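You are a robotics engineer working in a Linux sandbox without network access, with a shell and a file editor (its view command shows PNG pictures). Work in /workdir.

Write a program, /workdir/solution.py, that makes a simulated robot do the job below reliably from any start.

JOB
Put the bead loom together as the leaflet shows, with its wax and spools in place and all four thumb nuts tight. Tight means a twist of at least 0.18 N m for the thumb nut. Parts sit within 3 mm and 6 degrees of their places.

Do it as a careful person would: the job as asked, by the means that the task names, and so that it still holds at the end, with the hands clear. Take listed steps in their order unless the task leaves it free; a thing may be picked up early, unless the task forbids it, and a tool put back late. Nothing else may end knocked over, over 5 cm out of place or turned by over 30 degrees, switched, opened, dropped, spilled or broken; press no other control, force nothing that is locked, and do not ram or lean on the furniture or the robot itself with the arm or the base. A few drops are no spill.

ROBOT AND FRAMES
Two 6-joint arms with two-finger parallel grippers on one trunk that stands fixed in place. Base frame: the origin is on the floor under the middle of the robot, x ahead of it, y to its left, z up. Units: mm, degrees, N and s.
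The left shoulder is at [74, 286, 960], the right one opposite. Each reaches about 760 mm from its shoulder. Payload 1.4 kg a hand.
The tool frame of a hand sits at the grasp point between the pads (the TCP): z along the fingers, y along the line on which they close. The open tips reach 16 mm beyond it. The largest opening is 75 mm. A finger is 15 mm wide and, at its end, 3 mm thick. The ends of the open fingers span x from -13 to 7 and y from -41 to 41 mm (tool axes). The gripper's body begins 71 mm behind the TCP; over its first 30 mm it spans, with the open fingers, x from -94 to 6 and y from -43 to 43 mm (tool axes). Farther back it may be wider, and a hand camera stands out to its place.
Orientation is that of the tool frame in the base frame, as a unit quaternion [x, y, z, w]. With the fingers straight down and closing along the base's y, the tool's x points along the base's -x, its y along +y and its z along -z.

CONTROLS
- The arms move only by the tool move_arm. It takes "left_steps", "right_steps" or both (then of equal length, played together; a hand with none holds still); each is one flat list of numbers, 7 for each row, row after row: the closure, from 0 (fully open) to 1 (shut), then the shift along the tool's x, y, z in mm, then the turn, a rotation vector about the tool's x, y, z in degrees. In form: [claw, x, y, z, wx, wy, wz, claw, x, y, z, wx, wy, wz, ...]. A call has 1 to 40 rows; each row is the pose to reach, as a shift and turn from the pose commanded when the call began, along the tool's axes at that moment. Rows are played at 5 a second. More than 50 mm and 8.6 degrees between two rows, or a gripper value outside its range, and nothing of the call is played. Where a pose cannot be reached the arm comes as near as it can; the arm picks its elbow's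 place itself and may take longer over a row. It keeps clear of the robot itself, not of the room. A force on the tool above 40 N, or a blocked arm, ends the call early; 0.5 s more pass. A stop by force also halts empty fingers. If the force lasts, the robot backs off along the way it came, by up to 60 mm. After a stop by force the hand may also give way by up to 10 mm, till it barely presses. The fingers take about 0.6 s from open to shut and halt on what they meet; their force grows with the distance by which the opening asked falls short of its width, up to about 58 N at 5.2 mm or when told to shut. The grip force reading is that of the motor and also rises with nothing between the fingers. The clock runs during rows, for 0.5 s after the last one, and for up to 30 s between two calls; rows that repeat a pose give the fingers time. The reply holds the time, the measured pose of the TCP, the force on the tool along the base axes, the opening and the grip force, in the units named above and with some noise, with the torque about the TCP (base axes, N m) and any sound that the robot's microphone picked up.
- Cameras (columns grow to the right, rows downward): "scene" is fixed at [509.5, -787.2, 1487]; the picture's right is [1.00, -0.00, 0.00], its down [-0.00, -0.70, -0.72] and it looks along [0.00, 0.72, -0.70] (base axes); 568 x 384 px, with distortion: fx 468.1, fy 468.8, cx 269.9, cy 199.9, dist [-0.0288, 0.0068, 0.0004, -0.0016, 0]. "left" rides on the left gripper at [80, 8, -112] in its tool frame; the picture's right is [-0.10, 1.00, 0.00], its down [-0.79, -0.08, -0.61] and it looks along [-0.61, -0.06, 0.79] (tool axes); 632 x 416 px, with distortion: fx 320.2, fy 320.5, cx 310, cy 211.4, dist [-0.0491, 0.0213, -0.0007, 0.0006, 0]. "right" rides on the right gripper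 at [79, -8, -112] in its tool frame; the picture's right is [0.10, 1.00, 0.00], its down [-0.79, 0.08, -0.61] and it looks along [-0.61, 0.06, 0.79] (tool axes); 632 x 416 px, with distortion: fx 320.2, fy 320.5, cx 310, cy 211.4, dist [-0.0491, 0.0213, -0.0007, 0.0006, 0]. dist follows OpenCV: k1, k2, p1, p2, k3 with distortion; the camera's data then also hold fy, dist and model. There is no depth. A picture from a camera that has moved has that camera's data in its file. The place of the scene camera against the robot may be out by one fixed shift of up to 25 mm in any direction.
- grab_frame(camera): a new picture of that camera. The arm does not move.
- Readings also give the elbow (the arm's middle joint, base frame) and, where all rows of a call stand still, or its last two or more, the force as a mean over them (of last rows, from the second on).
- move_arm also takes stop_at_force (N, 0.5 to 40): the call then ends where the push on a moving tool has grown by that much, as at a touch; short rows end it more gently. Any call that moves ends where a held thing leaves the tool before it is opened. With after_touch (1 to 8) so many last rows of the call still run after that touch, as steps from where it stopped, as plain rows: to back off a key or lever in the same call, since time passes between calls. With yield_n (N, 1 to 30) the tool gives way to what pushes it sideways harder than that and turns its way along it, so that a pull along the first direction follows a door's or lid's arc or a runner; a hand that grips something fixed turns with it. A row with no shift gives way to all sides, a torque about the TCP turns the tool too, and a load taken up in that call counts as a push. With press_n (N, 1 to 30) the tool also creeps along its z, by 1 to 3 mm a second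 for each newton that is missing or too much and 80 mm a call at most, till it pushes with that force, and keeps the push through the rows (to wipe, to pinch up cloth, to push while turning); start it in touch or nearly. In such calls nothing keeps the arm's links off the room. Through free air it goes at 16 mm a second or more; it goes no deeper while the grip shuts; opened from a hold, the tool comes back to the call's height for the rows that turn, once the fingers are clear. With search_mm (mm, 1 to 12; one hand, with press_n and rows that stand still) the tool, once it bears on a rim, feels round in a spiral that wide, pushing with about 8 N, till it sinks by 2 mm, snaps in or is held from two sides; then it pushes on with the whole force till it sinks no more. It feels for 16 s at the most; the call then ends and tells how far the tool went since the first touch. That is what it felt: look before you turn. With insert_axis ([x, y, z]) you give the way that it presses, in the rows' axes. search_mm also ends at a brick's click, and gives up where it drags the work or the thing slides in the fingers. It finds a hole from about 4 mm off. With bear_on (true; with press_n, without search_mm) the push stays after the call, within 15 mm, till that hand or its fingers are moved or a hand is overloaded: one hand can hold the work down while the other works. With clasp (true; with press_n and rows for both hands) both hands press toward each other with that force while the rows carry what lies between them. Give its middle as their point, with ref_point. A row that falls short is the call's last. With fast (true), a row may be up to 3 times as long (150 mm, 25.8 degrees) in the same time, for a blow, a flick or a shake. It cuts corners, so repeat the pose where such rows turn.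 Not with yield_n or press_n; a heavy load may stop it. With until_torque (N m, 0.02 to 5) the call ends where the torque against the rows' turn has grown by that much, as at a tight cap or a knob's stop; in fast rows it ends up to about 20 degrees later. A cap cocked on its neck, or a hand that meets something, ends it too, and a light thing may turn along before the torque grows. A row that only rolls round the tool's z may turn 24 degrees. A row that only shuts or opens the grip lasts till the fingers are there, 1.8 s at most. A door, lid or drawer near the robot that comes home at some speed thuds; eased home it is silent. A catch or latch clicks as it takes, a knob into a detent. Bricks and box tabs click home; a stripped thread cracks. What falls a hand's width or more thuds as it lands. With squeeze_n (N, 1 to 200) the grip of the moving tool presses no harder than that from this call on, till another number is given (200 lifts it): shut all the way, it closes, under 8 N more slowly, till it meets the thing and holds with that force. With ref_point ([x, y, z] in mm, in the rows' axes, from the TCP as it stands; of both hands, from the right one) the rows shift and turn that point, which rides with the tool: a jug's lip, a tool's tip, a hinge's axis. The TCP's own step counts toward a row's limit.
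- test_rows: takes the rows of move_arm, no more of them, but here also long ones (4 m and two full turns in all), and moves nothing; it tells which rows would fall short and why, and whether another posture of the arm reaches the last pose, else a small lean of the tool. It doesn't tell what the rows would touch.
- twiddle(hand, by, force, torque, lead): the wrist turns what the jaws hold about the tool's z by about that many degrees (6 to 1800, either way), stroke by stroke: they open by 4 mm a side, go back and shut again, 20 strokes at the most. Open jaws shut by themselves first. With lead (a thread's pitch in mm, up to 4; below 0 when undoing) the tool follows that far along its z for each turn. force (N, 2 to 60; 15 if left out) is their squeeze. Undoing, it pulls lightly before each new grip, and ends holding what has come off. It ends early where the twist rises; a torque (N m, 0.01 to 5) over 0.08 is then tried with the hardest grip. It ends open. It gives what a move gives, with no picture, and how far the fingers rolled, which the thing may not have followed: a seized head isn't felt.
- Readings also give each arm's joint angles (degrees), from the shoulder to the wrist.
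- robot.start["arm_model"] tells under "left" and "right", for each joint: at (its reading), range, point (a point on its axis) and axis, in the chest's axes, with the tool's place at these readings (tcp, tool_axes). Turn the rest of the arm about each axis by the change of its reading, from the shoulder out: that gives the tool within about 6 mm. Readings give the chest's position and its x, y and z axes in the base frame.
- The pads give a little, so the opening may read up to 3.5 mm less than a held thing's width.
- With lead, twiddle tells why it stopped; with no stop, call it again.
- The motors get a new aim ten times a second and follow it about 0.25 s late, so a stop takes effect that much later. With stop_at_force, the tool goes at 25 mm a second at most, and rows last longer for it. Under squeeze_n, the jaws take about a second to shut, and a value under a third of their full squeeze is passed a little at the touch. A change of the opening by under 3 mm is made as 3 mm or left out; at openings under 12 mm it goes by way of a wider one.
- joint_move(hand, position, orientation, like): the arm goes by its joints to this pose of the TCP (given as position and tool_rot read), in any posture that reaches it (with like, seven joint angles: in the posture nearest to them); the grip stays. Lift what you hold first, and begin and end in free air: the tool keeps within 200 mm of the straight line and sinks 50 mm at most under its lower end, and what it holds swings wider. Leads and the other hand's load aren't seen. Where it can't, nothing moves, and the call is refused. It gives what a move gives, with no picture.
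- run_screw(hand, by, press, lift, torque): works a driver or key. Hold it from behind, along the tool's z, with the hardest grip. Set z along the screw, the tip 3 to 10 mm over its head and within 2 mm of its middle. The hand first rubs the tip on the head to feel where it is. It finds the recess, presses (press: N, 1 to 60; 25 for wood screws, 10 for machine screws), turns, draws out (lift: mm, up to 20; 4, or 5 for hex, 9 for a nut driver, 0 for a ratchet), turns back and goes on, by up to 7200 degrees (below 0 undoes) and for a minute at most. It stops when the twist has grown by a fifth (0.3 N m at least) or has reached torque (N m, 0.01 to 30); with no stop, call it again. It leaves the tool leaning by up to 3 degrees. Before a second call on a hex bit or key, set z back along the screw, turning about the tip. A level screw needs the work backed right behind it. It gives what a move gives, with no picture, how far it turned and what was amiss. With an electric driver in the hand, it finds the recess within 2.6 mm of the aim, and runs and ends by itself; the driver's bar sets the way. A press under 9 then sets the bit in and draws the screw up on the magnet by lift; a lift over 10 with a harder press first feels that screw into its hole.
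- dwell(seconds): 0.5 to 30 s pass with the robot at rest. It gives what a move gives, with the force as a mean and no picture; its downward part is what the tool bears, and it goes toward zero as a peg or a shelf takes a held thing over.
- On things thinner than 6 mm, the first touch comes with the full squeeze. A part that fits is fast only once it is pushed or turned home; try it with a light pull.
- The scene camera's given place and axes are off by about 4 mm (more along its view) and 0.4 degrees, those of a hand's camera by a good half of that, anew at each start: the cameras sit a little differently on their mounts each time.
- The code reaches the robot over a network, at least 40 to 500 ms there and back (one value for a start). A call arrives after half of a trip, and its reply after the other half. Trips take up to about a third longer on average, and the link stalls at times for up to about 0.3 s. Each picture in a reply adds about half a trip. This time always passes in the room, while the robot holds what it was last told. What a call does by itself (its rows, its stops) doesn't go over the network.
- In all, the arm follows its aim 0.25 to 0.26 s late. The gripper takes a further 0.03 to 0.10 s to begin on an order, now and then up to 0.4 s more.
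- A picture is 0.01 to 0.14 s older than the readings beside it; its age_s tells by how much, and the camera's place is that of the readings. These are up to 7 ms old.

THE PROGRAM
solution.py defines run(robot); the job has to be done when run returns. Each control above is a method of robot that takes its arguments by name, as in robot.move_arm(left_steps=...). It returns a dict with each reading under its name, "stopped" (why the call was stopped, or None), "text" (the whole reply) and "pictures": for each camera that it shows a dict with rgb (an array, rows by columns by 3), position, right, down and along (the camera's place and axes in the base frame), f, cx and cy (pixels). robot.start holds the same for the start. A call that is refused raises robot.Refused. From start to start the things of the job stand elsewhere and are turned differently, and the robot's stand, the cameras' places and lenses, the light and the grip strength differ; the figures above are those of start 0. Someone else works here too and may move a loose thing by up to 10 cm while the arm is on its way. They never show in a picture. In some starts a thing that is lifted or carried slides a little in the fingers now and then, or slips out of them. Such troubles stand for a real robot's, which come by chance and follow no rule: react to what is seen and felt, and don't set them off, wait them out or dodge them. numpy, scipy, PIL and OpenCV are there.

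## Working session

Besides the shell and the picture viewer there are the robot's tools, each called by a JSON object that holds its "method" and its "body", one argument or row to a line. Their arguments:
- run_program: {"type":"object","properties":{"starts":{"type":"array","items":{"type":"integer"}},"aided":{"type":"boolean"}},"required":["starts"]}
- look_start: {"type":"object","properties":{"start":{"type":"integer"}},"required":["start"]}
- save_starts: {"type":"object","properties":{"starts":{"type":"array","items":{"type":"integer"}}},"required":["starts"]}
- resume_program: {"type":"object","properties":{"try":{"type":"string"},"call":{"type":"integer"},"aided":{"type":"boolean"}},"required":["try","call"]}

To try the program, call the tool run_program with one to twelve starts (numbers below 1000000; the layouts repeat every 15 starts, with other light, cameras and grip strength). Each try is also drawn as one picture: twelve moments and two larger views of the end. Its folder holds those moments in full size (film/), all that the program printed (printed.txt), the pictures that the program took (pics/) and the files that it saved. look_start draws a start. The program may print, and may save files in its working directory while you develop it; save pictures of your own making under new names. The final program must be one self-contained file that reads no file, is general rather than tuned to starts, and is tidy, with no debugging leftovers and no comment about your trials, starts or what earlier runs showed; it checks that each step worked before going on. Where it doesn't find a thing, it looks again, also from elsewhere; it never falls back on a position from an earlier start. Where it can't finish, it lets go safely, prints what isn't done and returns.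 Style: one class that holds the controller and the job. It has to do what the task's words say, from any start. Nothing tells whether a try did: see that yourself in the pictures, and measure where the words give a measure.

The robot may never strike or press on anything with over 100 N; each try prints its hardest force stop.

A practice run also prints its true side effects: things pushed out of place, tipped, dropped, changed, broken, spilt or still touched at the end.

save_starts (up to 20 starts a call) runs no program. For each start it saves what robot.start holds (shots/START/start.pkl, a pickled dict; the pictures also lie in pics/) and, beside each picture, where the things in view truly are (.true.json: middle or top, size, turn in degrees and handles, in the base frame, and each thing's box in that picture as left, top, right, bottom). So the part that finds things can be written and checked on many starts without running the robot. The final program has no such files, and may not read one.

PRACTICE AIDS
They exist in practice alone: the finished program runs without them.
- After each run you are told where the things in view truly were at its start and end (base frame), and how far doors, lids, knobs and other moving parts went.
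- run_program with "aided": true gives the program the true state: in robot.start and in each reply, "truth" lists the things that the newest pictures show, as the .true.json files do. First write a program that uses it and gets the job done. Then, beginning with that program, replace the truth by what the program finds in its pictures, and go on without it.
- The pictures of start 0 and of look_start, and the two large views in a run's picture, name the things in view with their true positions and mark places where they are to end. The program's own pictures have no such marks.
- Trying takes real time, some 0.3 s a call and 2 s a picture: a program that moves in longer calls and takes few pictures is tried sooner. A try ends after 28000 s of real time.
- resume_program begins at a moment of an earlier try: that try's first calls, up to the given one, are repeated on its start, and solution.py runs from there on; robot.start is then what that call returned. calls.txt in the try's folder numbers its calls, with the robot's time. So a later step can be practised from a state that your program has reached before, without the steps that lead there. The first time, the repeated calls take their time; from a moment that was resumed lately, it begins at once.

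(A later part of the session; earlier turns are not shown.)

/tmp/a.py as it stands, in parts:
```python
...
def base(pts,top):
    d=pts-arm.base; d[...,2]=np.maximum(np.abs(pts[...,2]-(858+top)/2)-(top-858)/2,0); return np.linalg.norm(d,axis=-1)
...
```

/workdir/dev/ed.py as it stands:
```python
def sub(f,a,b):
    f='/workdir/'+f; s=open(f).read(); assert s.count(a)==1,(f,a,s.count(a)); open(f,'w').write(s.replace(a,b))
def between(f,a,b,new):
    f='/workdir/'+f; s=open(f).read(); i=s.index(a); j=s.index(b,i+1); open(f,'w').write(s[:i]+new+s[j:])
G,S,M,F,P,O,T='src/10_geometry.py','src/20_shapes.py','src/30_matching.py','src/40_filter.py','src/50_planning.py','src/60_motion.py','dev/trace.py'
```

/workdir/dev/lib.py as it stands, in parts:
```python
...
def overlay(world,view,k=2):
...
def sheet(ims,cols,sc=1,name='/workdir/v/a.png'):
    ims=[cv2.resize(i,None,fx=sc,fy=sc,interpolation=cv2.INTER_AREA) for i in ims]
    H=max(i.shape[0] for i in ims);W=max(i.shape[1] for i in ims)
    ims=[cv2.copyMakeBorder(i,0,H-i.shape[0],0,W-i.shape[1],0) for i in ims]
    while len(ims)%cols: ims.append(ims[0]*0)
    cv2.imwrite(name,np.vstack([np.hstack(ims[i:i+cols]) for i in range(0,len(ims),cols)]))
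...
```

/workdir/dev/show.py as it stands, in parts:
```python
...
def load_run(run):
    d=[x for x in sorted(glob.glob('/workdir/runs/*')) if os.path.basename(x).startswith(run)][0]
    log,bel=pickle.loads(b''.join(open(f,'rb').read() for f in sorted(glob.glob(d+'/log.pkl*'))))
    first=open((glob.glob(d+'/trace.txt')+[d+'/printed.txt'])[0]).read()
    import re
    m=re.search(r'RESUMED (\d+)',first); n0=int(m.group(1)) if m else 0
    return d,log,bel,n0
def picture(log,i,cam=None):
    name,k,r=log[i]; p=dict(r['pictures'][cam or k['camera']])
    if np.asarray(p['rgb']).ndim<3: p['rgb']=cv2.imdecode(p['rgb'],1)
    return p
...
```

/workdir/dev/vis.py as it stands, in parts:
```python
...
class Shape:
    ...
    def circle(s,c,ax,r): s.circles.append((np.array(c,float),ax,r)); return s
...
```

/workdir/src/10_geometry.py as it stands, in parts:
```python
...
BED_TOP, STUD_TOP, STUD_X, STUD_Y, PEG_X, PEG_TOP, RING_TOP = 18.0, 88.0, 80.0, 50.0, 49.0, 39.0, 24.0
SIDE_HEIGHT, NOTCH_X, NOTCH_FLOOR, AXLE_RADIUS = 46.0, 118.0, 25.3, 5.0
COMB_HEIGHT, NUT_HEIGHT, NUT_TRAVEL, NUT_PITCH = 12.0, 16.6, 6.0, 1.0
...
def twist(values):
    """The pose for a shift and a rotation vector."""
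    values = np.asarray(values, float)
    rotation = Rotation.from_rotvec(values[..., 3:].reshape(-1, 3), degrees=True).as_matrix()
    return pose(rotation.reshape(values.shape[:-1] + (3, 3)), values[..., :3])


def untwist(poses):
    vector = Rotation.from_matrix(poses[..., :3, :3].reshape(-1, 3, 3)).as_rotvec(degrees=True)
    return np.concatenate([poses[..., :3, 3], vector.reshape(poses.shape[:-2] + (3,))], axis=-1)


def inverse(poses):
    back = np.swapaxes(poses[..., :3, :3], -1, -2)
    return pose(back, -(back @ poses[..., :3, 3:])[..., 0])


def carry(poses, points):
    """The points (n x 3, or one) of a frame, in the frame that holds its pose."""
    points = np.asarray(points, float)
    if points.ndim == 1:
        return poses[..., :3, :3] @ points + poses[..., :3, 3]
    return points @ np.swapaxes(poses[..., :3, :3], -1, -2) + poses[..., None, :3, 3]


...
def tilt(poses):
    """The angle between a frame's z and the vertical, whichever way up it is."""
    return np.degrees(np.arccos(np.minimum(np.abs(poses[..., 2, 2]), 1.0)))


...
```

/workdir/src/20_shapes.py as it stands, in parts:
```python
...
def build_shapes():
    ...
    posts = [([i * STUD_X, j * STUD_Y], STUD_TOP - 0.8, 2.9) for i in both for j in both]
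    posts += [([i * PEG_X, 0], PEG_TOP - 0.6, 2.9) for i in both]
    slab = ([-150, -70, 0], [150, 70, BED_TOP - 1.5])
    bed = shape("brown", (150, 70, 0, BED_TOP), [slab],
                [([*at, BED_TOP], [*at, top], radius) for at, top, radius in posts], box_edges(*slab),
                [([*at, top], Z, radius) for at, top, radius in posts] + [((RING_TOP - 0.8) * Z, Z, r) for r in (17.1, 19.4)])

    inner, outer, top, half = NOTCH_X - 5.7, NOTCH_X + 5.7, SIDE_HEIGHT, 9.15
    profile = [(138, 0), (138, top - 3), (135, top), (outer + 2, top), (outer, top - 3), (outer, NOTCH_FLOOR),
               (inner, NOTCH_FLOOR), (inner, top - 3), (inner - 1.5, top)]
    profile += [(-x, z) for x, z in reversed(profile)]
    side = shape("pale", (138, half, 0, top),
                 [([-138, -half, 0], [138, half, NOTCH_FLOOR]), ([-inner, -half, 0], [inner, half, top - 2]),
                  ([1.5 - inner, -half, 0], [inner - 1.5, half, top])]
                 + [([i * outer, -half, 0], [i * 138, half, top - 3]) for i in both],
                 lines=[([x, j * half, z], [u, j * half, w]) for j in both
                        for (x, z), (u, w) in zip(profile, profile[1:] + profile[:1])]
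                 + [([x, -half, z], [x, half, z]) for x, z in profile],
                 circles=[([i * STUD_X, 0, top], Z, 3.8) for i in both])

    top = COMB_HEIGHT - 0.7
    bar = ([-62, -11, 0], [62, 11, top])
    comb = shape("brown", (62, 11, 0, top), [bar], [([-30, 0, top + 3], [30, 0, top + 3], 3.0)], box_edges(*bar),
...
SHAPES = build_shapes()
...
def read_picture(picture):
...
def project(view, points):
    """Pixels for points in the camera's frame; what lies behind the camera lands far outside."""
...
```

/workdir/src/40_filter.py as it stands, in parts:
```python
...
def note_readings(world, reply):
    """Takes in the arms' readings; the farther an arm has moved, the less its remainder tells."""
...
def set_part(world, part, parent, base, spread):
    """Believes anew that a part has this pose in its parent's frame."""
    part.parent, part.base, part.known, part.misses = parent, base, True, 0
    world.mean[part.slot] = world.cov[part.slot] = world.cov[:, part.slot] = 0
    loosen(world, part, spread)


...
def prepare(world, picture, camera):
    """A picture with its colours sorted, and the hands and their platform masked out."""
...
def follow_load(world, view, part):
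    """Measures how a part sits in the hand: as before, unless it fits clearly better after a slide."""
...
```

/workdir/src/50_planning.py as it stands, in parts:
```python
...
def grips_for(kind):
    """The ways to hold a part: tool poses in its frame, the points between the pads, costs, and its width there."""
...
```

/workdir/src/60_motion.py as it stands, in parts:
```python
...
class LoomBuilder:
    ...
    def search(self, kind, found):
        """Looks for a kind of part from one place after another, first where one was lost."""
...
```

```bash
cd /workdir && awk '/TAKE side/{n++} n==2' runs/028_start27/trace.txt | cut -c1-230 | head -45; cd dev; python3 show.py 028_start27 162,162r,166,166r 1.2
```

```text
[153 324s] TAKE side right cost 3.6 lean 44 grip [-30.   0.  38.] askew [-0.  0.] at [597. -27. 740.] -> seat [ 0. 50.] true ([597.0, -27.0, 763.0], -101.0, 0)
[159 338s]   reached in 2 bed64 res80 sid81 rol59 rol56 nut68 err [-0.1  0.7  0.3] elbow 54
[162 342s]     load 0.60/509* 0.59/502 0.60/498  in hand [-0.7  0.2  0.6  0.   3.9  0.1] rel [102.9  89.3  40.9] a11.7 bed 0.60 ([590.0, -31.0, 824.0], -101.0, 2)
[162 342s]   taken, width 17.6 ([590.0, -31.0, 824.0], -101.0, 2)
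[164 346s]     load 0.55/512* 0.56/474 0.63/457  in hand [-0.9  0.2  0.8  0.   3.8  0.1] rel [ 5.5 -4.5 82.3] a2.5 bed 0.68 ([499.0, 64.0, 865.0], -91.0, 3)
[167 355s]       settled in 3 F [4.8, 2.1, -1.7]
[168 355s]     load 0.56/509* 0.59/472 0.57/459  in hand [-0.8  0.2  0.9  0.   3.8  0.2] rel [ 2.1 -0.2 80. ] a0.2 bed 0.65 ([502.0, 67.0, 863.0], -91.0, 3)
[169 358s]       down shake 0.0 [-1.6  2.2 80.4] a0.7 F [2.3, 0.4, -0.5] ([506.0, 69.0, 864.0], -91.0, 4)
[170 360s]       down shake 0.925 [-0.6 -0.6 74.2] a0.2 F [3.0, 2.7, -1.2] ([502.0, 69.0, 857.0], -91.0, 4)
[171 360s]     load 0.56/508* 0.56/511 0.59/458  in hand [-0.8  0.2  0.8 -0.   3.8  0.2] rel [-0.2 -0.4 74.3] a0.2 bed 0.66 ([502.0, 69.0, 857.0], -91.0, 4)
[172 363s]       down shake 0.0 [-1.8 -1.4 70.8] a0.3 F [-4.9, -3.8, 0.0] ([502.0, 69.0, 855.0], -91.0, 4)
[173 364s]       down shake 0.0 [-0.4  0.6 70.7] a0.4 F [-2.6, -2.2, -0.4] ([502.0, 70.0, 855.0], -91.0, 4)
[174 367s]       down shake 0.925 [-0.9  0.4 65. ] a0.7 F [-2.4, -0.8, -2.3] ([502.0, 70.0, 848.0], -91.0, 4)
[175 367s]     load 0.55/504 0.59/464* 0.60/464  in hand [-0.9  0.2  2.   0.1  4.5  0.2] rel [-0.6 -0.  66.3] a0.2 bed 0.66 ([502.0, 70.0, 848.0], -91.0, 4)
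[176 370s]       down shake 0.0 [-2.   0.9 57.6] a0.6 F [11.2, 5.8, -1.5] ([503.0, 71.0, 839.0], -91.0, 5)
[177 372s]       down shake 0.0 [-1.9  0.8 53.1] a0.6 F [-0.8, -0.4, 1.4] ([503.0, 71.0, 836.0], -91.0, 5)
[178 373s]       down shake 0.0 [-1.7  1.  52.9] a0.7 F [0.8, -0.2, 1.9] ([503.0, 71.0, 836.0], -91.0, 5)
[179 375s]       down shake 0.925 [-2.   0.9 52.3] a1.3 F [-2.0, -1.1, 2.5] ([503.0, 71.0, 835.0], -91.0, 5)
[180 375s]     load 0.59/458* 0.59/465 0.60/476  in hand [-0.2  0.3  2.1 -0.   4.5  0.2] rel [-3.5  0.9 53.2] a1.5 bed 0.69 ([503.0, 71.0, 835.0], -91.0, 5)
[181 379s]       down shake 1.05 [-3.5 -0.  49.8] a1.4 F [0.4, 1.4, 0.5] ([501.0, 71.0, 831.0], -91.0, 4)
[182 380s]       down shake 0.0 [-3.7  0.1 49.7] a1.7 F [1.4, 1.8, 0.9] ([501.0, 71.0, 831.0], -91.0, 4)
[183 383s]       down shake 0.925 [-3.9  0.4 48.9] a2.1 F [-1.4, 1.2, -0.3] ([502.0, 71.0, 830.0], -90.0, 4)
[184 383s]     load 0.58/483* 0.59/499 0.59/497  in hand [-0.   0.3  2.1 -0.   4.6  0.1] rel [-6.4  0.1 48.7] a2.1 bed 0.62 ([502.0, 71.0, 830.0], -90.0, 4)
[185 387s]       down shake 1.05 [-6.9  0.2 47.7] a2.4 F [0.5, 2.5, -0.7] ([502.0, 71.0, 829.0], -90.0, 4)
[186 388s]       down shake 0.0 [-6.9  0.2 47.6] a2.4 F [1.5, 2.5, -0.2] ([502.0, 71.0, 829.0], -90.0, 4)
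[187 390s]       down shake 0.925 [-6.6  0.1 47.1] a2.4 F [0.6, 2.7, -0.6] ([502.0, 71.0, 828.0], -90.0, 4)
[188 390s]     load 0.57/483 0.57/484 0.63/514*  in hand [-4.  -0.   3.4  0.1  4.7 -0.3] rel [-3.1  0.3 47.5] a2.3 bed 0.59 ([502.0, 71.0, 828.0], -90.0, 4)
[189 394s]       down shake 1.05 [-4.1  0.2 43.4] a2.2 F [0.9, 1.5, -0.9] ([502.0, 71.0, 823.0], -90.0, 3)
[190 395s]       down shake 0.0 [-4.   0.2 42.2] a2.2 F [-0.5, 1.4, -0.8] ([502.0, 72.0, 822.0], -90.0, 3)
[191 398s]       down shake 0.925 [-4.1  0.1 38.4] a2.0 F [-6.1, -1.8, 0.6] ([502.0, 72.0, 819.0], -90.0, 3)
[192 398s]     load 0.65/497* 0.66/500 0.66/492  in hand [-4.2 -0.1  3.3  0.   5.1 -0.4] rel [-4.9  0.5 38.5] a1.8 bed 0.68 ([502.0, 72.0, 819.0], -90.0, 3)
[193 400s]       down shake 0.0 [-4.8  0.9 38.2] a2.0 F [1.5, 2.2, 1.8] ([502.0, 72.0, 818.0], -90.0, 3)
[194 403s]       down shake 0.925 [-5.4  0.6 37.3] a2.3 F [0.0, 1.0, 0.8] ([502.0, 72.0, 817.0], -90.0, 3)
[195 403s]     load 0.68/490* 0.67/490 0.68/487  in hand [-4.3 -0.1  3.4 -0.   5.3 -0.4] rel [-5.3  0.5 37.4] a2.1 bed 0.69 ([502.0, 72.0, 817.0], -90.0, 3)
[196 407s]       down shake 1.05 [-5.9  0.6 36. ] a2.4 F [-2.5, 1.9, -1.3] ([502.0, 72.0, 816.0], -90.0, 3)
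[197 408s]       down shake 0.0 [-5.6  0.7 34.6] a2.2 F [-4.2, 0.4, -0.7] ([502.0, 72.0, 814.0], -90.0, 3)
[198 410s]       down shake 0.925 [-5.8  0.4 34. ] a2.4 F [-1.9, 0.5, -0.6] ([502.0, 72.0, 813.0], -90.0, 3)
[199 410s]     load 0.68/467* 0.68/477 0.68/481  in hand [-4.4 -0.2  3.6 -0.1  5.7 -0.5] rel [-7.   0.6 33.9] a2.3 bed 0.68 ([502.0, 72.0, 813.0], -90.0, 3)
[200 413s]       down shake 0.0 [-7.2  0.6 34. ] a2.2 F [-2.5, 1.9, -1.2] ([502.0, 72.0, 813.0], -90.0, 3)
[201 415s]       down shake 0.925 [-7.4  0.6 33.5] a2.5 F [1.3, 2.6, -0.1] ([502.0, 72.0, 813.0], -90.0, 3)
[202 415s]     load 0.70/435* 0.71/434 0.70/442  in hand [-4.5 -0.2  3.6 -0.2  6.  -0.6] rel [-7.7  0.6 33.2] a2.4 bed 0.65 ([502.0, 72.0, 813.0], -90.0, 3)
[203 419s]       down shake 1.05 [-8.1  0.5 31.8] a2.7 F [-5.6, 0.0, -1.6] ([502.0, 72.0, 811.0], -90.0, 3)
[204 420s]       down shake 0.0 [-8.1  0.5 31.9] a2.9 F [-0.3, 2.2, -0.9] ([502.0, 72.0, 811.0], -90.0, 3)
[205 422s]       down shake 0.925 [-8.3  0.7 31.1] a2.8 F [0.0, 2.3, -0.5] ([502.0, 72.0, 810.0], -90.0, 3)
[206 422s]     load 0.69/437* 0.69/433 0.69/431  in hand [-4.7 -0.3  3.6 -0.3  6.6 -0.8] rel [-9.3  0.6 30.7] a2.4 bed 0.65 ([502.0, 72.0, 810.0], -90.0, 3)
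```

View /workdir/v/a.png

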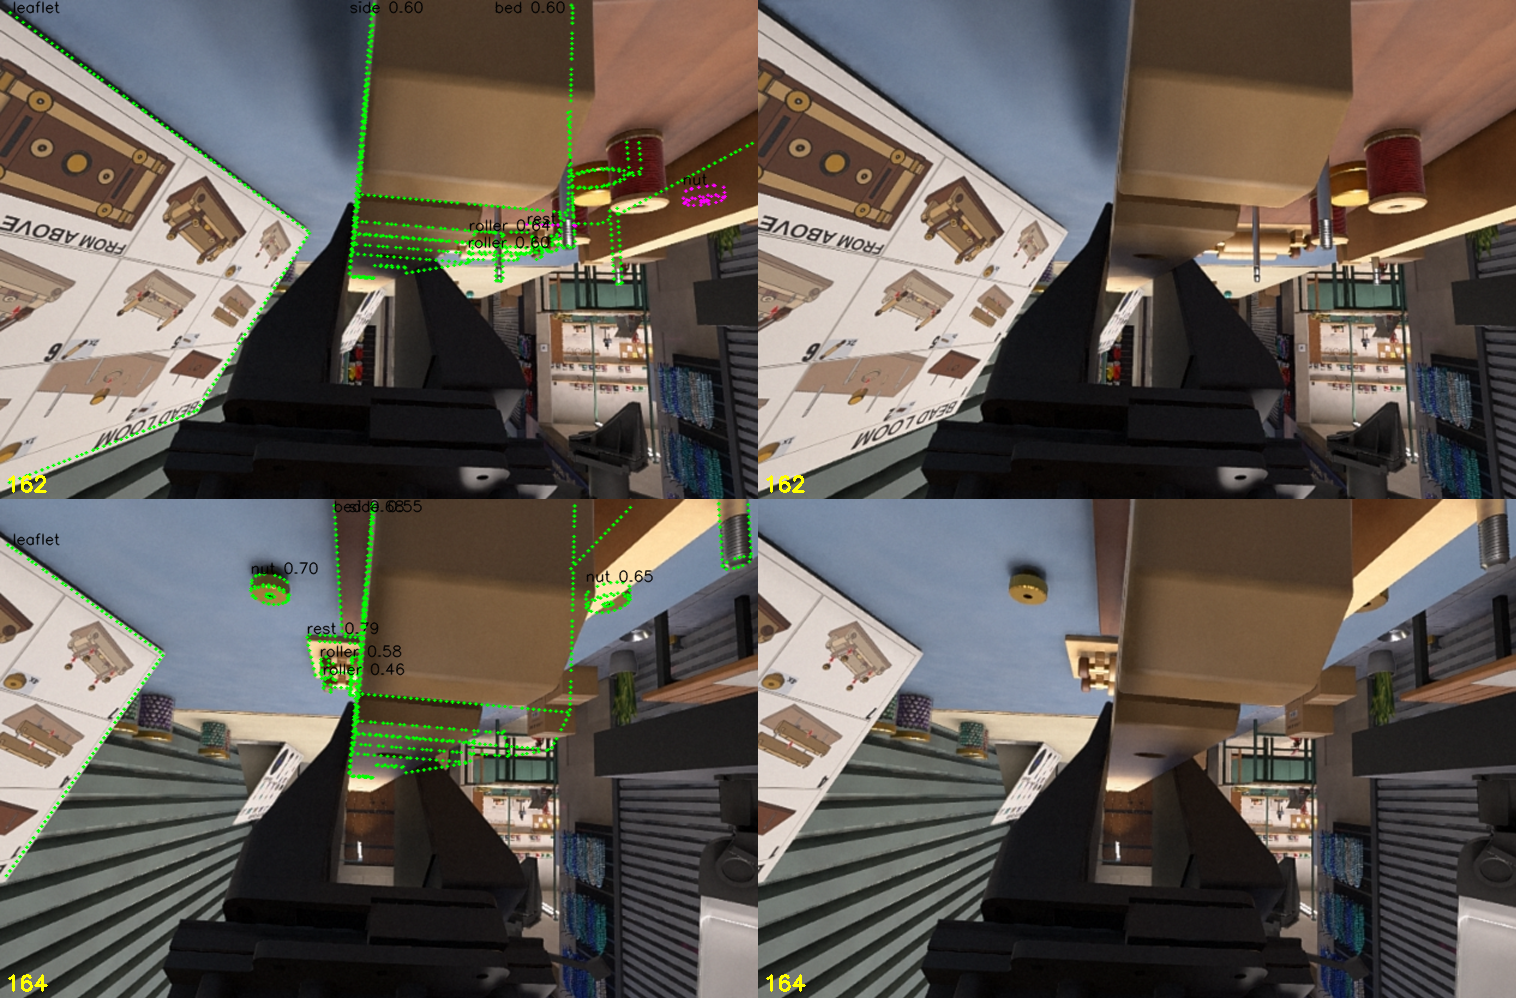

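```bash
cd /workdir/dev && cat > /tmp/t.py <<'EOF'
from show import *
# rectified views of the ends of seated sides
out=[]
for run in ('031_start31','031_start35','031_start25','031_start32'):
    d,log,bel,n0=load_run(run); cands=[]
    t=open(d+'/trace.txt').read(); import re
    a=int(re.search(r'\[(\d+) \S+ CHECKPOINT roller',t).group(1)); b=int(re.search(r'\[(\d+) \S+ CHECKPOINT comb',t).group(1))
    for i,(cam,C,parts) in bel.items():
        if cam=='scene' or not a<i<b: continue
        B=[p[1] for p in parts if p[0]=='bed'][0]
        for sy in (-1,1):
            for sx in (-1,1):
              for f in (-1,1):
                o=carry(B,[sx*122,sy*50+f*9.15,18+36]); e=C[:3,3]-o; dist=np.linalg.norm(e); cs=(e@B[:3,1])*f/dist
                q=carry(inverse(C),o)
                if q[2]>30 and abs(q[0]/q[2])<.8 and -.55<q[1]/q[2]<.2 and cs>.3: cands.append((cs/q[2],i,sx,sy,f))
    for sc,i,sx,sy,f in sorted(cands)[::-1][:3]:
        cam,C,parts=bel[i]; B=[p[1] for p in parts if p[0]=='bed'][0]; v=read_picture(picture(log,i,cam))
        k=9; U,V=np.meshgrid(np.arange(100*k,150*k)/k,np.arange(56*k,10*k,-1)/k)
        P=np.stack([sx*U,0*U+sy*50+f*9.15,V+18],-1).reshape(-1,3)
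        px=project(v,carry(inverse(C)@B,P)).reshape(*U.shape,2).astype(np.float32)
        im=cv2.remap(v.rgb[:,:,::-1],px,None,cv2.INTER_CUBIC)
        for a_,b_ in SHAPES['side'].lines:
            for t in np.linspace(0,1,2+int(np.linalg.norm(a_-b_)/1.5)):
                p=a_+(b_-a_)*t; cv2.circle(im,(int((p[0]-100)*k),int((56-p[2])*k)),1,(0,255,0),-1)
        out.append(im)
sheet(out,4,0.85)
EOF
PYTHONPATH=.:$PYTHONPATH python3 /tmp/t.py
```

```text
(no output)
```

View /workdir/v/a.png

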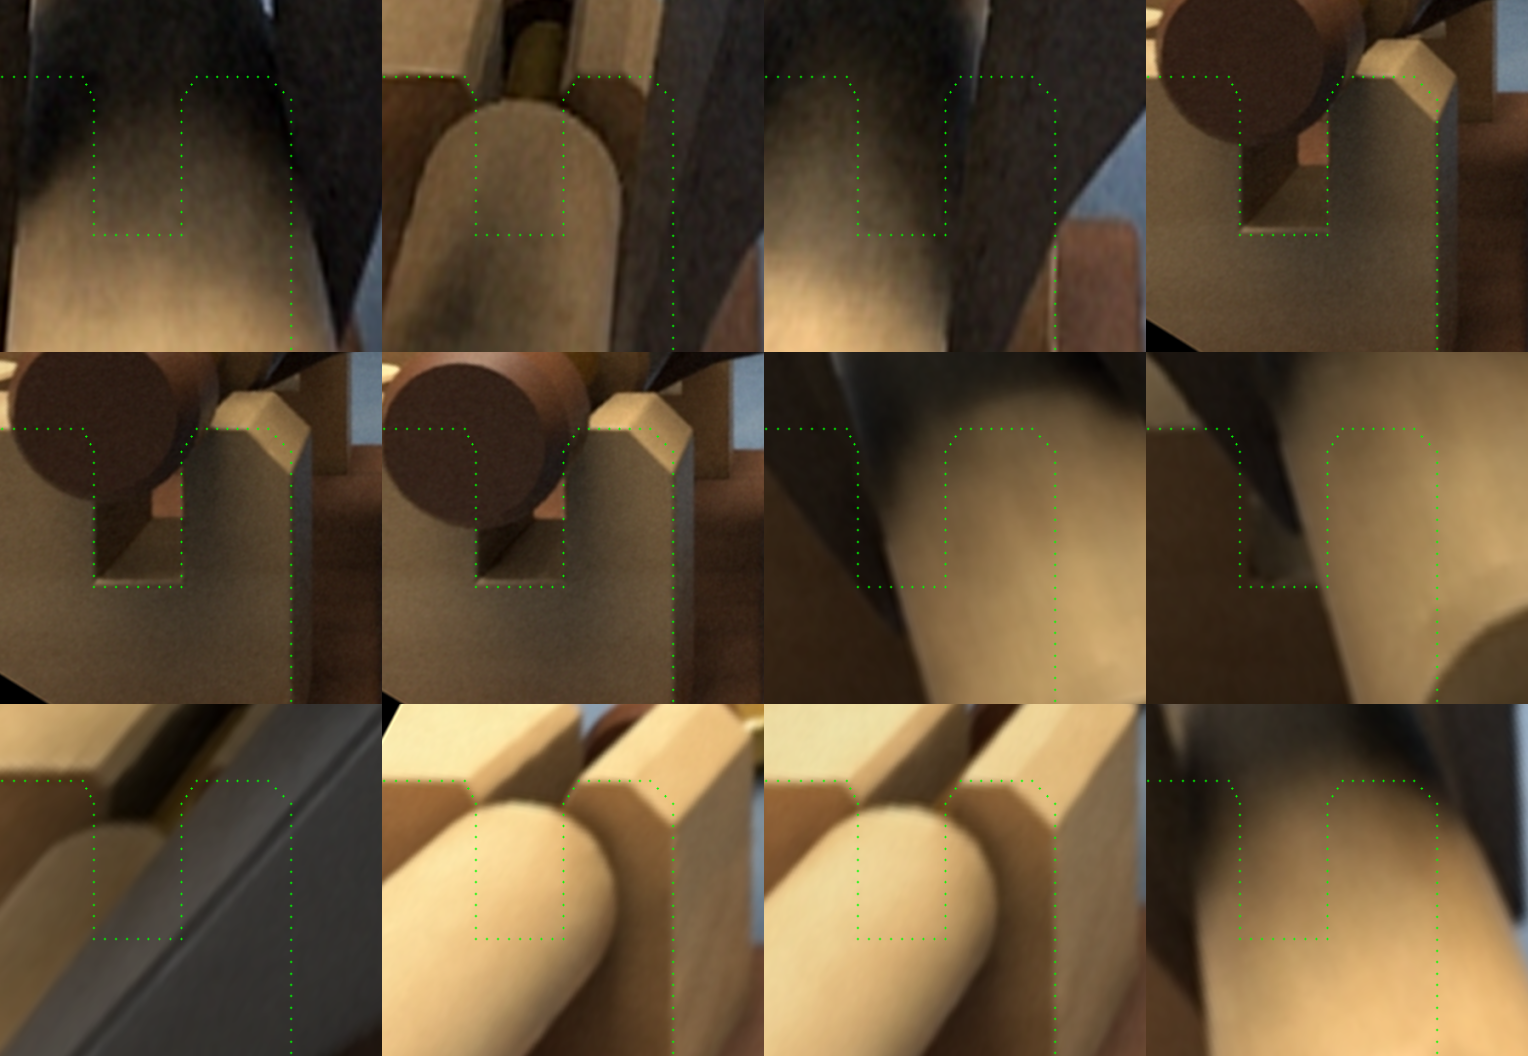

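```bash
cd /workdir/dev && cat > /tmp/e.py <<'EOF'
from ed import *
sub(S,'''(138, top - 3), (135, top), (outer + 2, top)''','''(138, top - 6), (132, top), (outer + 2, top)''')
sub(S,'''(inner, top - 3), (inner - 1.5, top)]''','''(inner, top - 3), (inner - 2, top)]''')
sub(S,'''([-inner, -half, 0], [inner, half, top - 2]),
                  ([1.5 - inner, -half, 0], [inner - 1.5, half, top])]
                 + [([i * outer, -half, 0], [i * 138, half, top - 3]) for i in both],''','''([-inner, -half, 0], [inner, half, top - 3]),
                  ([2 - inner, -half, 0], [inner - 2, half, top])]
                 + [([i * near, -half, 0], [i * far, half, high]) for i in both
                    for near, far, high in ((outer, 138, top - 6), (outer + 2, 132, top))],''')
sub(G,"46.0, 118.0, 25.3, 5.0","46.0, 118.0, 26.0, 4.5")
EOF
PYTHONPATH=. python3 /tmp/e.py; cat > /tmp/t.py <<'EOF'
from show import *
import re,lib
def TRACE(*a):
    if a[0]=='load': print('   ',a[1:],end=' ')
lib.TRACE=TRACE
ims=[]
for run in sorted(os.listdir('/workdir/runs')):
    if run[:3] not in('027','028','031'): continue
    t=open(f'/workdir/runs/{run}/trace.txt').read()
    M=[m for m in re.finditer(r'\[(\d+) \S+ TAKE side (\w+) cost \S+ lean (\d+) grip \[\s*(\S+).*?\n(?:.*\n){0,8}?\[(\d+) \S+\s+load (.*)\n',t) if int(m.group(3))>=38]
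    if not M: continue
    d,log,bel,n0=load_run(run)
    for m in M:
        w=pickle.load(open(f'{d}/ck_{m.group(1)}.pkl','rb'))['world']; hand=m.group(2); i=int(m.group(5))
        g=grips_for('side'); k=np.argmin(abs(tilt(g.poses)-int(m.group(3)))+abs(g.poses[:,0,3]-float(m.group(4))))
        note_readings(w,log[i-1][2]); p=[p for p in w.parts if p.kind=='side'][0]; p.model=SHAPES['side']
        for q in w.parts: q.known=False
        set_part(w,p,hand,inverse(g.poses[k]),[1.,.5,1,1.5,1,1])
        v=prepare(w,picture(log,i),hand); print(run,i,'lean',m.group(3),end=''); follow_load(w,v,p)
        print(untwist(g.poses[k]@p.base@twist(w.mean[p.slot])).round(1),'\n      was',re.sub(r'rel.*bed \S+','',m.group(6)))
        ims.append(overlay(w,v,1))
sheet(ims[:9],3,.85)
EOF
PYTHONPATH=.:$PYTHONPATH python3 /tmp/t.py
```

```text
027_start16 243 lean 50    ([(0.3, np.float64(0.72), 366), (2.0, np.float64(0.72), 365), (5.0, np.float64(0.72), 364)], 0.3) [-0.5  0.2  1.3 -0.1  2.   0.2] 
      was 0.66/396* 0.67/395 0.66/395  in hand [-0.6  0.   2.6  0.   1.5  0.1]  ([617.0, -60.0, 824.0], 91.0, 14)
027_start21 125 lean 44    ([(0.3, np.float64(0.6), 374), (2.0, np.float64(0.61), 370), (5.0, np.float64(0.61), 368)], 0.3) [-0.8 -0.1  0.7 -0.2  0.5  0.3] 
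      was 0.41/475* 0.50/224 0.27/477  in hand [-1.4  0.   0.8 -0.4  0.6  0.4]  ([626.0, -17.0, 822.0], -94.0, 14)
027_start22 99 lean 38    ([(0.3, np.float64(0.75), 425), (2.0, np.float64(0.75), 422), (5.0, np.float64(0.72), 424)], 0.3) [-0.3  0.2  1.4  0.2  0.2  0.2] 
      was 0.60/473* 0.60/474 0.52/426  in hand [-0.6  0.2  1.7  0.2  0.1  0.3]  ([592.0, -17.0, 823.0], 85.0, 6)
027_start23 99 lean 50    ([(0.3, np.float64(0.61), 309), (2.0, np.float64(0.62), 311), (5.0, np.float64(0.27), 187)], 0.3) [-1.   0.  -0.3  0.5  0.2 -0.1] 
      was 0.46/378* 0.46/375 0.30/304  in hand [-1.7  0.  -0.1  1.1  0.3 -0.3]  ([641.0, -24.0, 816.0], -77.0, 14)
028_start20 168 lean 38    ([(0.3, np.float64(0.66), 327), (2.0, np.float64(0.66), 327), (5.0, np.float64(0.66), 328)], 0.3) [ 0.8 -0.1  0.9 -0.3  0.4  0.1] 
      was 0.56/365* 0.56/367 0.56/368  in hand [ 0.5 -0.1  1.2 -0.2  0.3  0.2]  ([614.0, -30.0, 825.0], -87.0, 14)
028_start27 162 lean 44    ([(0.3, np.float64(0.71), 529), (2.0, np.float64(0.72), 526), (5.0, np.float64(0.72), 532)], 0.3) [-0.4  0.3  3.1 -0.1  0.3  0.1] 
      was 0.60/509* 0.59/502 0.60/498  in hand [-0.7  0.2  0.6  0.   3.9  0.1]  ([590.0, -31.0, 824.0], -101.0, 2)
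031_start20 165 lean 38    ([(0.3, np.float64(0.66), 330), (2.0, np.float64(0.66), 331), (5.0, np.float64(0.27), 438)], 0.3) [ 0.  -0.1  0.6 -0.3  0.4  0.2] 
      was 0.59/346* 0.60/348 0.61/347  in hand [-0.4 -0.   0.6 -0.4  0.5  0.3]  ([614.0, -29.0, 825.0], -86.0, 15)
031_start31 166 lean 50    ([(0.3, np.float64(0.7), 248), (2.0, np.float64(0.71), 299), (5.0, np.float64(0.39), 184)], 0.3) [-1.2  0.   0.6 -0.1  0.4 -0.1] 
      was 0.46/314* 0.44/233 0.24/287  in hand [-2.   0.  -0.6 -0.1  0.9 -0.2]  ([618.0, -54.0, 820.0], 91.0, 14)
031_start32 132 lean 38    ([(0.3, np.float64(0.7), 427), (2.0, np.float64(0.7), 424), (5.0, np.float64(0.7), 425)], 0.3) [ 1.1 -0.1  2.1  0.   0.4 -0.1] 
      was 0.57/481* 0.56/477 0.56/476  in hand [ 1.4 -0.1  2.2  0.1  0.2 -0.1]  ([613.0, 10.0, 819.0], -44.0, 3)
031_start33 155 lean 50    ([(0.3, np.float64(0.75), 245), (2.0, np.float64(0.75), 245), (5.0, np.float64(0.33), 211)], 0.3) [-0.5  0.   0.6  0.1 -0.2 -0. ] 
      was 0.52/245* 0.52/343 0.28/331  in hand [-1.   0.   0.6  0.4  0.9 -0.1]  ([651.0, -12.0, 812.0], -44.0, 3)
031_start34 158 lean 50    ([(0.3, np.float64(0.77), 305), (2.0, np.float64(0.77), 305), (5.0, np.float64(0.11), 488)], 0.3) [ 0.1 -0.   1.4  0.4 -0.   0.3] 
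      was 0.51/363* 0.52/366 0.25/380  in hand [ 0.6 -0.   1.3  0.4 -0.1  0.3]  ([652.0, -5.0, 813.0], -48.0, 3)
```

View /workdir/v/a.png

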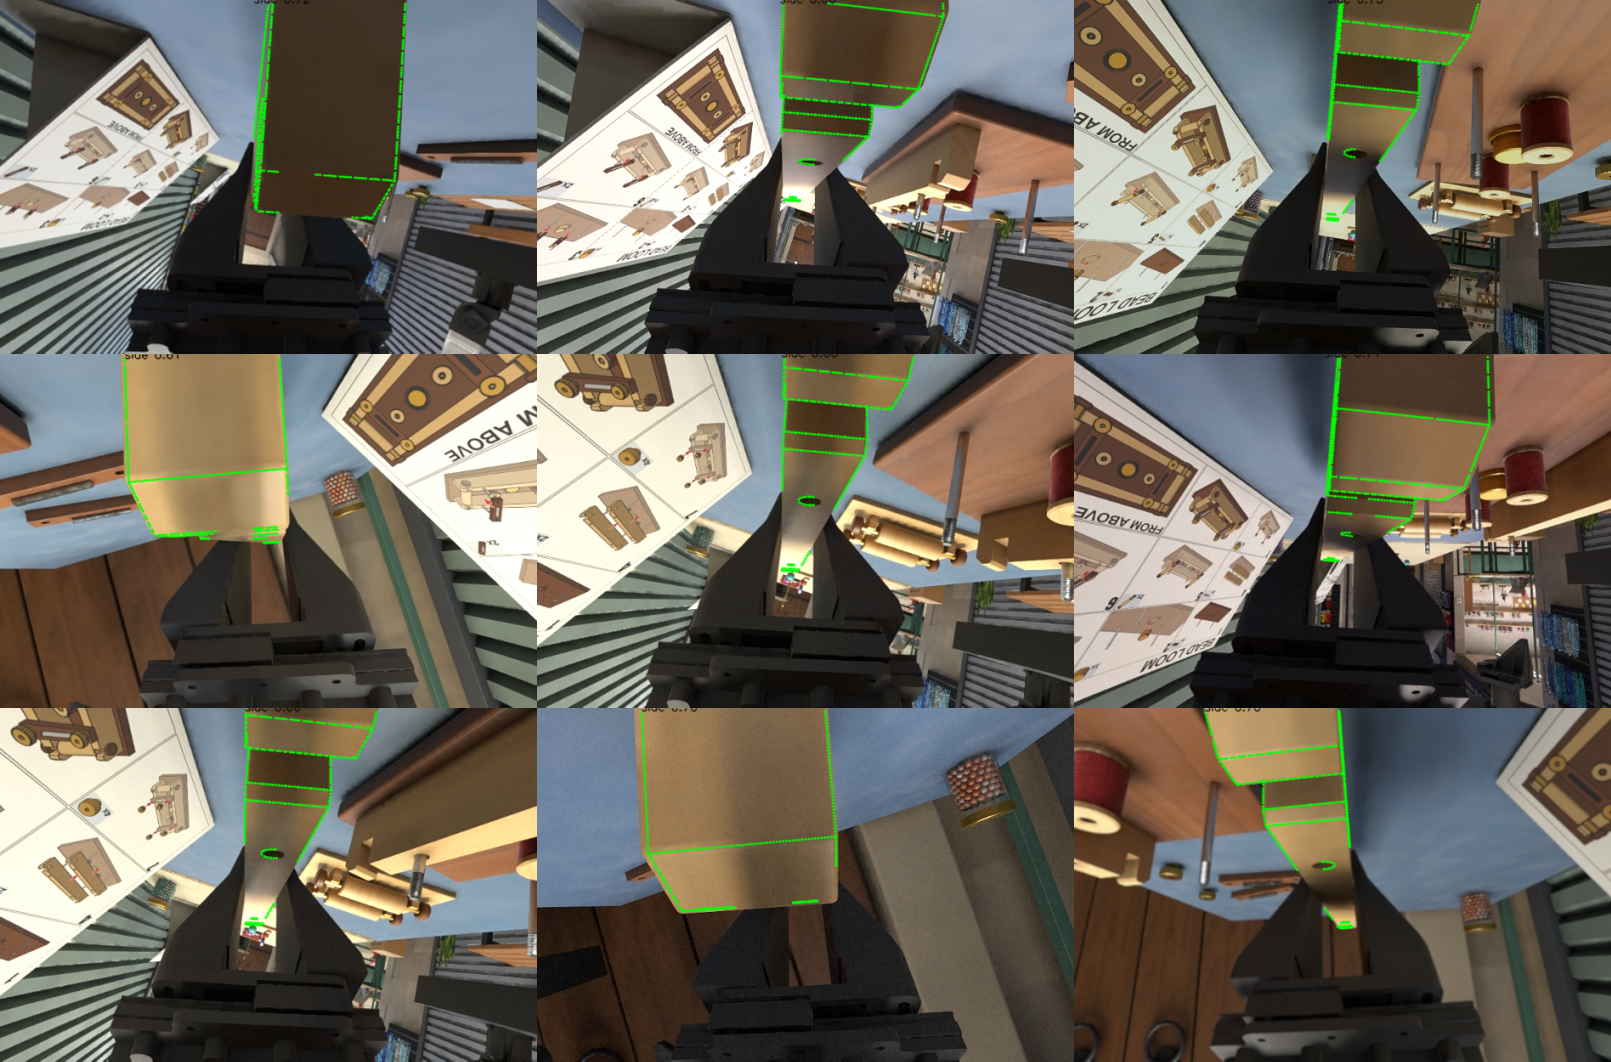

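```bash
cd /workdir && cat dev/s2.py; cd dev; python3 s2.py 02 2>&1 | cut -c1-220 | tail -32; cd ..; grep -B8 -A6 "isn't in the hand\|left the\|slipped" runs/028_start28/trace.txt | cut -c1-220 | head -40;  grep -B6 -A3 "isn't in the hand\|left the\|slipped" runs/028_start30/trace.txt runs/024_start17/trace.txt | cut -c18-240 | head -40
```

```text
"""slides in hand"""
import glob,re,sys,numpy as np
for f in sorted(glob.glob('/workdir/runs/*/trace.txt')):
    if f.split('/')[-2]<sys.argv[1]: continue
    out=[]
    for l in open(f):
        m=re.search(r'TAKE (\w+) \w+ cost \S+ lean (\d+)',l)
        if m: kind=m.group(1); lean=m.group(2); prev=np.zeros(6); n=0
        m=re.search(r'^\[(\d+) (\d+)s.*in hand \[(.*?)\]',l)
        if m:
            v=np.array(m.group(3).split(),float); d=v-prev; prev=v; n+=1
            if np.linalg.norm(d[:3])>2.6: out.append(f'{kind}/l{lean}/#{n}@{m.group(2)}s{d[[0,2,4]].round(1)}')
        if 'left the tool' in l: out.append(f'DROP {kind}')
        if re.search("Setback.*(where it was|elsewhere)",l): out.append('MOVED '+kind)
    print(f.split('/')[-2],' '.join(out))
020_start0 spool/l20/#1@80s[ 1.5  3.3 -0.6] MOVED spool spool/l38/#1@129s[ 2.7  3.9 -1.6] roller/l0/#1@285s[ 1.3  2.7 -0.4] MOVED roller
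021_start0 
022_start0 comb/l44/#1@431s[ 4.7  0.4 -0.1] nut/l0/#1@752s[ 1.3  2.4 -0.4]
023_start14 wax/l26/#4@57s[ 2.5 -0.8 -0.8] MOVED spool comb/l20/#1@336s[2.1 1.7 0.2] nut/l0/#1@542s[-0.6  3.5  0.8]
023_start4 wax/l0/#1@46s[ 0.6  3.1 -0.7] side/l50/#2@220s[-1.2 -2.7  2.1] comb/l44/#1@415s[ 0.4  2.7 -0. ]
024_start16 
024_start17 spool/l20/#1@69s[ 3.   2.2 -0.9] DROP comb comb/l50/#1@368s[ 7.5 -2.4  0.4] comb/l26/#1@664s[ 2.5  0.4 -0.2] comb/l26/#4@679s[-1.4  2.7  1.5] comb/l26/#8@701s[-3.3  1.7  3.5] comb/l26/#13@721s[-3.9  1.1  1.1]
024_start18 spool/l14/#1@87s[-0.6  2.9 -0.8] spool/l50/#1@132s[ 1.2  2.9 -1.8]
024_start4 wax/l14/#1@46s[ 1.2  3.7 -0.6] comb/l44/#1@405s[ 5.1  0.7 -0.1]
025_start17 DROP nut DROP nut DROP nut DROP nut DROP nut DROP nut DROP nut
026_start17 
027_start16 wax/l20/#1@43s[ 2.1  5.7 -1. ] MOVED spool spool/l0/#1@126s[ 2.2  1.9 -0.5] side/l50/#1@391s[-0.6  2.6  1.5]
027_start21 spool/l0/#1@64s[ 0.4 -5.7 -1. ] spool/l32/#1@101s[ 1.3 -2.8 -1.1] spool/l32/#2@105s[ 0.1 -2.7  1.5]
027_start22 MOVED spool nut/l38/#1@675s[-0.1  3.7  0.2]
027_start23 MOVED spool
028_start20 spool/l20/#1@124s[ 1.7  2.8 -0.8]
028_start24 spool/l0/#1@118s[ 1.1  2.6 -0.7] comb/l50/#1@485s[ 1.2 -2.7  5.4] nut/l20/#1@724s[1.4 2.5 0.1]
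028_start25 side/l32/#1@219s[1.2 2.9 0.1]
028_start26 side/l20/#1@275s[ 1.5  3.6 -0. ] roller/l20/#2@382s[-0.8 -2.9 -0.8] comb/l44/#1@474s[3.7 2.1 0.5]
028_start27 spool/l26/#1@156s[ 2.2  3.2 -1.3] side/l14/#1@196s[ 0.4  3.4 -0.8] side/l44/#8@390s[-4.   1.3  0.1] MOVED nut
028_start28 DROP side
028_start29 side/l14/#1@219s[ 0.9 -2.6 -1.7]
028_start30 spool/l20/#1@86s[ 2.1  2.2 -0.5] spool/l26/#1@125s[ 1.3  3.3 -0.6] DROP nut
029_start25 
031_start20 wax/l26/#1@49s[ 1.5  4.5 -0.6] spool/l20/#1@127s[ 2.4  2.7 -0.9]
031_start25 MOVED comb
031_start28 MOVED wax
031_start31 wax/l20/#1@56s[ 3.3  5.7 -0.9] spool/l20/#1@141s[ 1.9  2.4 -0.7]
031_start32 wax/l32/#1@46s[ 1.4  2.4 -0.7] spool/l38/#1@132s[ 1.9  3.8 -0.8] side/l38/#1@233s[1.4 2.2 0.2] comb/l50/#1@428s[ 6.1 -1.5 -1.9] nut/l32/#1@679s[-1.4 -2.2  0.6]
031_start33 spool/l14/#1@109s[ 2.8  2.5 -0.9] spool/l50/#1@159s[ 1.   3.8 -1.3]
031_start34 
031_start35 wax/l26/#1@45s[ 1.3  3.4 -0.6]
[105 183s]       down shake 0.0 [0.6 0.6 1.4] a0.3 F [-1.1, -1.0, 3.2] ([311.0, -210.0, 783.0], -90.0, 1)
[106 185s]       down shake 0.925 [ 1.6  0.2 -1. ] a0.4 F [-1.9, -0.1, 3.6] ([310.0, -210.0, 781.0], -90.0, 0)
[107 185s]     load 0.83/185* 0.84/187 0.84/185  in hand [ 1.4 -0.1  1.1 -0.2 -1.3 -0.1] rel [ 0.2  0.1 -0.7] a0.5 bed 0.63 ([310.0, -210.0, 781.0], -90.0, 0)
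[110 190s]   released bed68 res85 sid79 rol72 rol80 nut72 nut71 ([310.0, -210.0, 781.0], -90.0, 0) bed [([360.0, -210.0, 784.0], -90.0, 0)]
[110 190s] CHECKPOINT side
[110 190s] TAKE side right cost 2.2 lean 20 grip [-28.   0.  39.] askew [-0. -8.] at [540. -27. 740.] -> seat [ 0. 50.] true ([537.0, -26.0, 763.0], 91.0, 0)
[114 199s]       settled in 2 F [-2.4, -1.4, 0.4]
[117 204s]   reached in 2 bed64 res81 sid80 rol67 rol68 err [0.1 0.8 0.3] elbow 53
      [119] move_arm stopped in row 9 (right hand): the held thing left the tool; the commanded pose is now the measured one ['stopped in row 9 (right hand): the held thing left the tool; the commanded pose is now the me
Setback: the arm was stopped.
[121 213s] CHECKPOINT side
[123 215s] CHECKPOINT side
[123 215s] TAKE side right cost 2.1 lean 20 grip [-28.   0.  39.] askew [-0. -8.] at [536. -32. 740.] -> seat [ 0. 50.] true ([533.0, -31.0, 763.0], 89.0, 0)
[129 227s]   reached in 2 bed64 res79 sid81 rol69 rol72 err [ 1.1 -0.1  0.4] elbow 58
[132 231s]     load 0.79/245* 0.80/243 0.80/244  in hand [ 0.5 -0.4  1.6 -0.6  0.2  0.2] rel [-178.   124.4   47.4] a7.2 bed 0.58 ([531.0, -33.0, 828.0], 89.0, 6)
trace.txt-[329 613s]   tightened 2300 ([461.0, -123.0, 830.0], 27.0, 0) PAST SEAT -125.0 bed [([443.0, -31.0, 784.0], -47.0, 0)]
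trace.txt-[329 613s] CHECKPOINT nut
trace.txt-[329 613s] TAKE nut left cost 1.2 lean 0 grip [-3.  0. 22.] askew  at [301. -42. 740.] -> seat [-80.  50.] true ([299.0, -42.0, 748.0], -47.0, 0)
trace.txt-[338 635s]   reached in 2 bed56 res72 nut57 err [-0.5 -0.1  0.5] elbow 89
trace.txt-[341 639s]     load 0.51/109 0.53/109* 0.53/110  in hand [ 1.1 -0.1  0.8 -0.2  1.1  0. ] rel [ -11.2 -163.2  -42.4] a1.2 bed 0.56 ([299.0, -41.0, 788.0], -47.0, 1)
trace.txt-[341 639s]   taken, width 26.0 ([299.0, -41.0, 788.0], -47.0, 1)
trace.txt:      [342] move_arm stopped in row 6 (left hand): the held thing left the tool; the commanded pose is now the measured one ['heard: thud', 'stopped in row 6 (left hand): the held thing left the tool; the commande
trace.txt-Setback: the arm was stopped on its way.
trace.txt-[343 643s] CHECKPOINT nut
trace.txt-[343 643s] TAKE nut right cost 8.5 lean 55 grip [-10.   0.  20.] askew  at [ 764. -184.  740.] -> seat [-80.  50.] true ([760.0, -183.0, 748.0], -40.0, 0)

trace.txt-[213 330s] CHECKPOINT comb
trace.txt-[213 330s] TAKE comb right cost 2.9 lean 38 grip [-23.   0.  19.] askew [-0.  0.] at [ 676. -225.  740.] -> seat [-80.   0.] true ([675.0, -223.0, 749.0], -45.0, 0)
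trace.txt-        align 0.40 -> 0.66 [-1.2  3.   2.  -0.1  0.2 -0.2] 337
trace.txt-[221 342s]   reached in 4 bed59 com79 com73 nut73 err [-0.6 -0.4 -0.5] elbow 56
trace.txt-[224 346s]     load 0.72/149* 0.73/148 0.72/151  in hand [-0.1 -0.2 -0.2  0.1  0.1 -0.2] rel [  -8.1 -380.3  -28.5] a3.7 bed 0.62 ([672.0, -222.0, 784.0], -45.0, 1)
trace.txt-[224 346s]   taken, width 21.1 ([672.0, -222.0, 784.0], -45.0, 1)
trace.txt:      [225] move_arm stopped in row 5 (right hand): the held thing left the tool; the commanded pose is now the measured one ['stopped in row 5 (right hand): the held thing left the tool; the commanded pose is now
trace.txt-Setback: the arm was stopped on its way.
trace.txt-[227 352s] CHECKPOINT comb
trace.txt-[227 352s] TAKE comb right cost 7.2 lean 50 grip [-11.   0.  18.] askew [-30.   0.] at [ 707. -285.  740.] -> seat [-80.   0.] true ([706.0, -283.0, 749.0], -24.0, 0)
```

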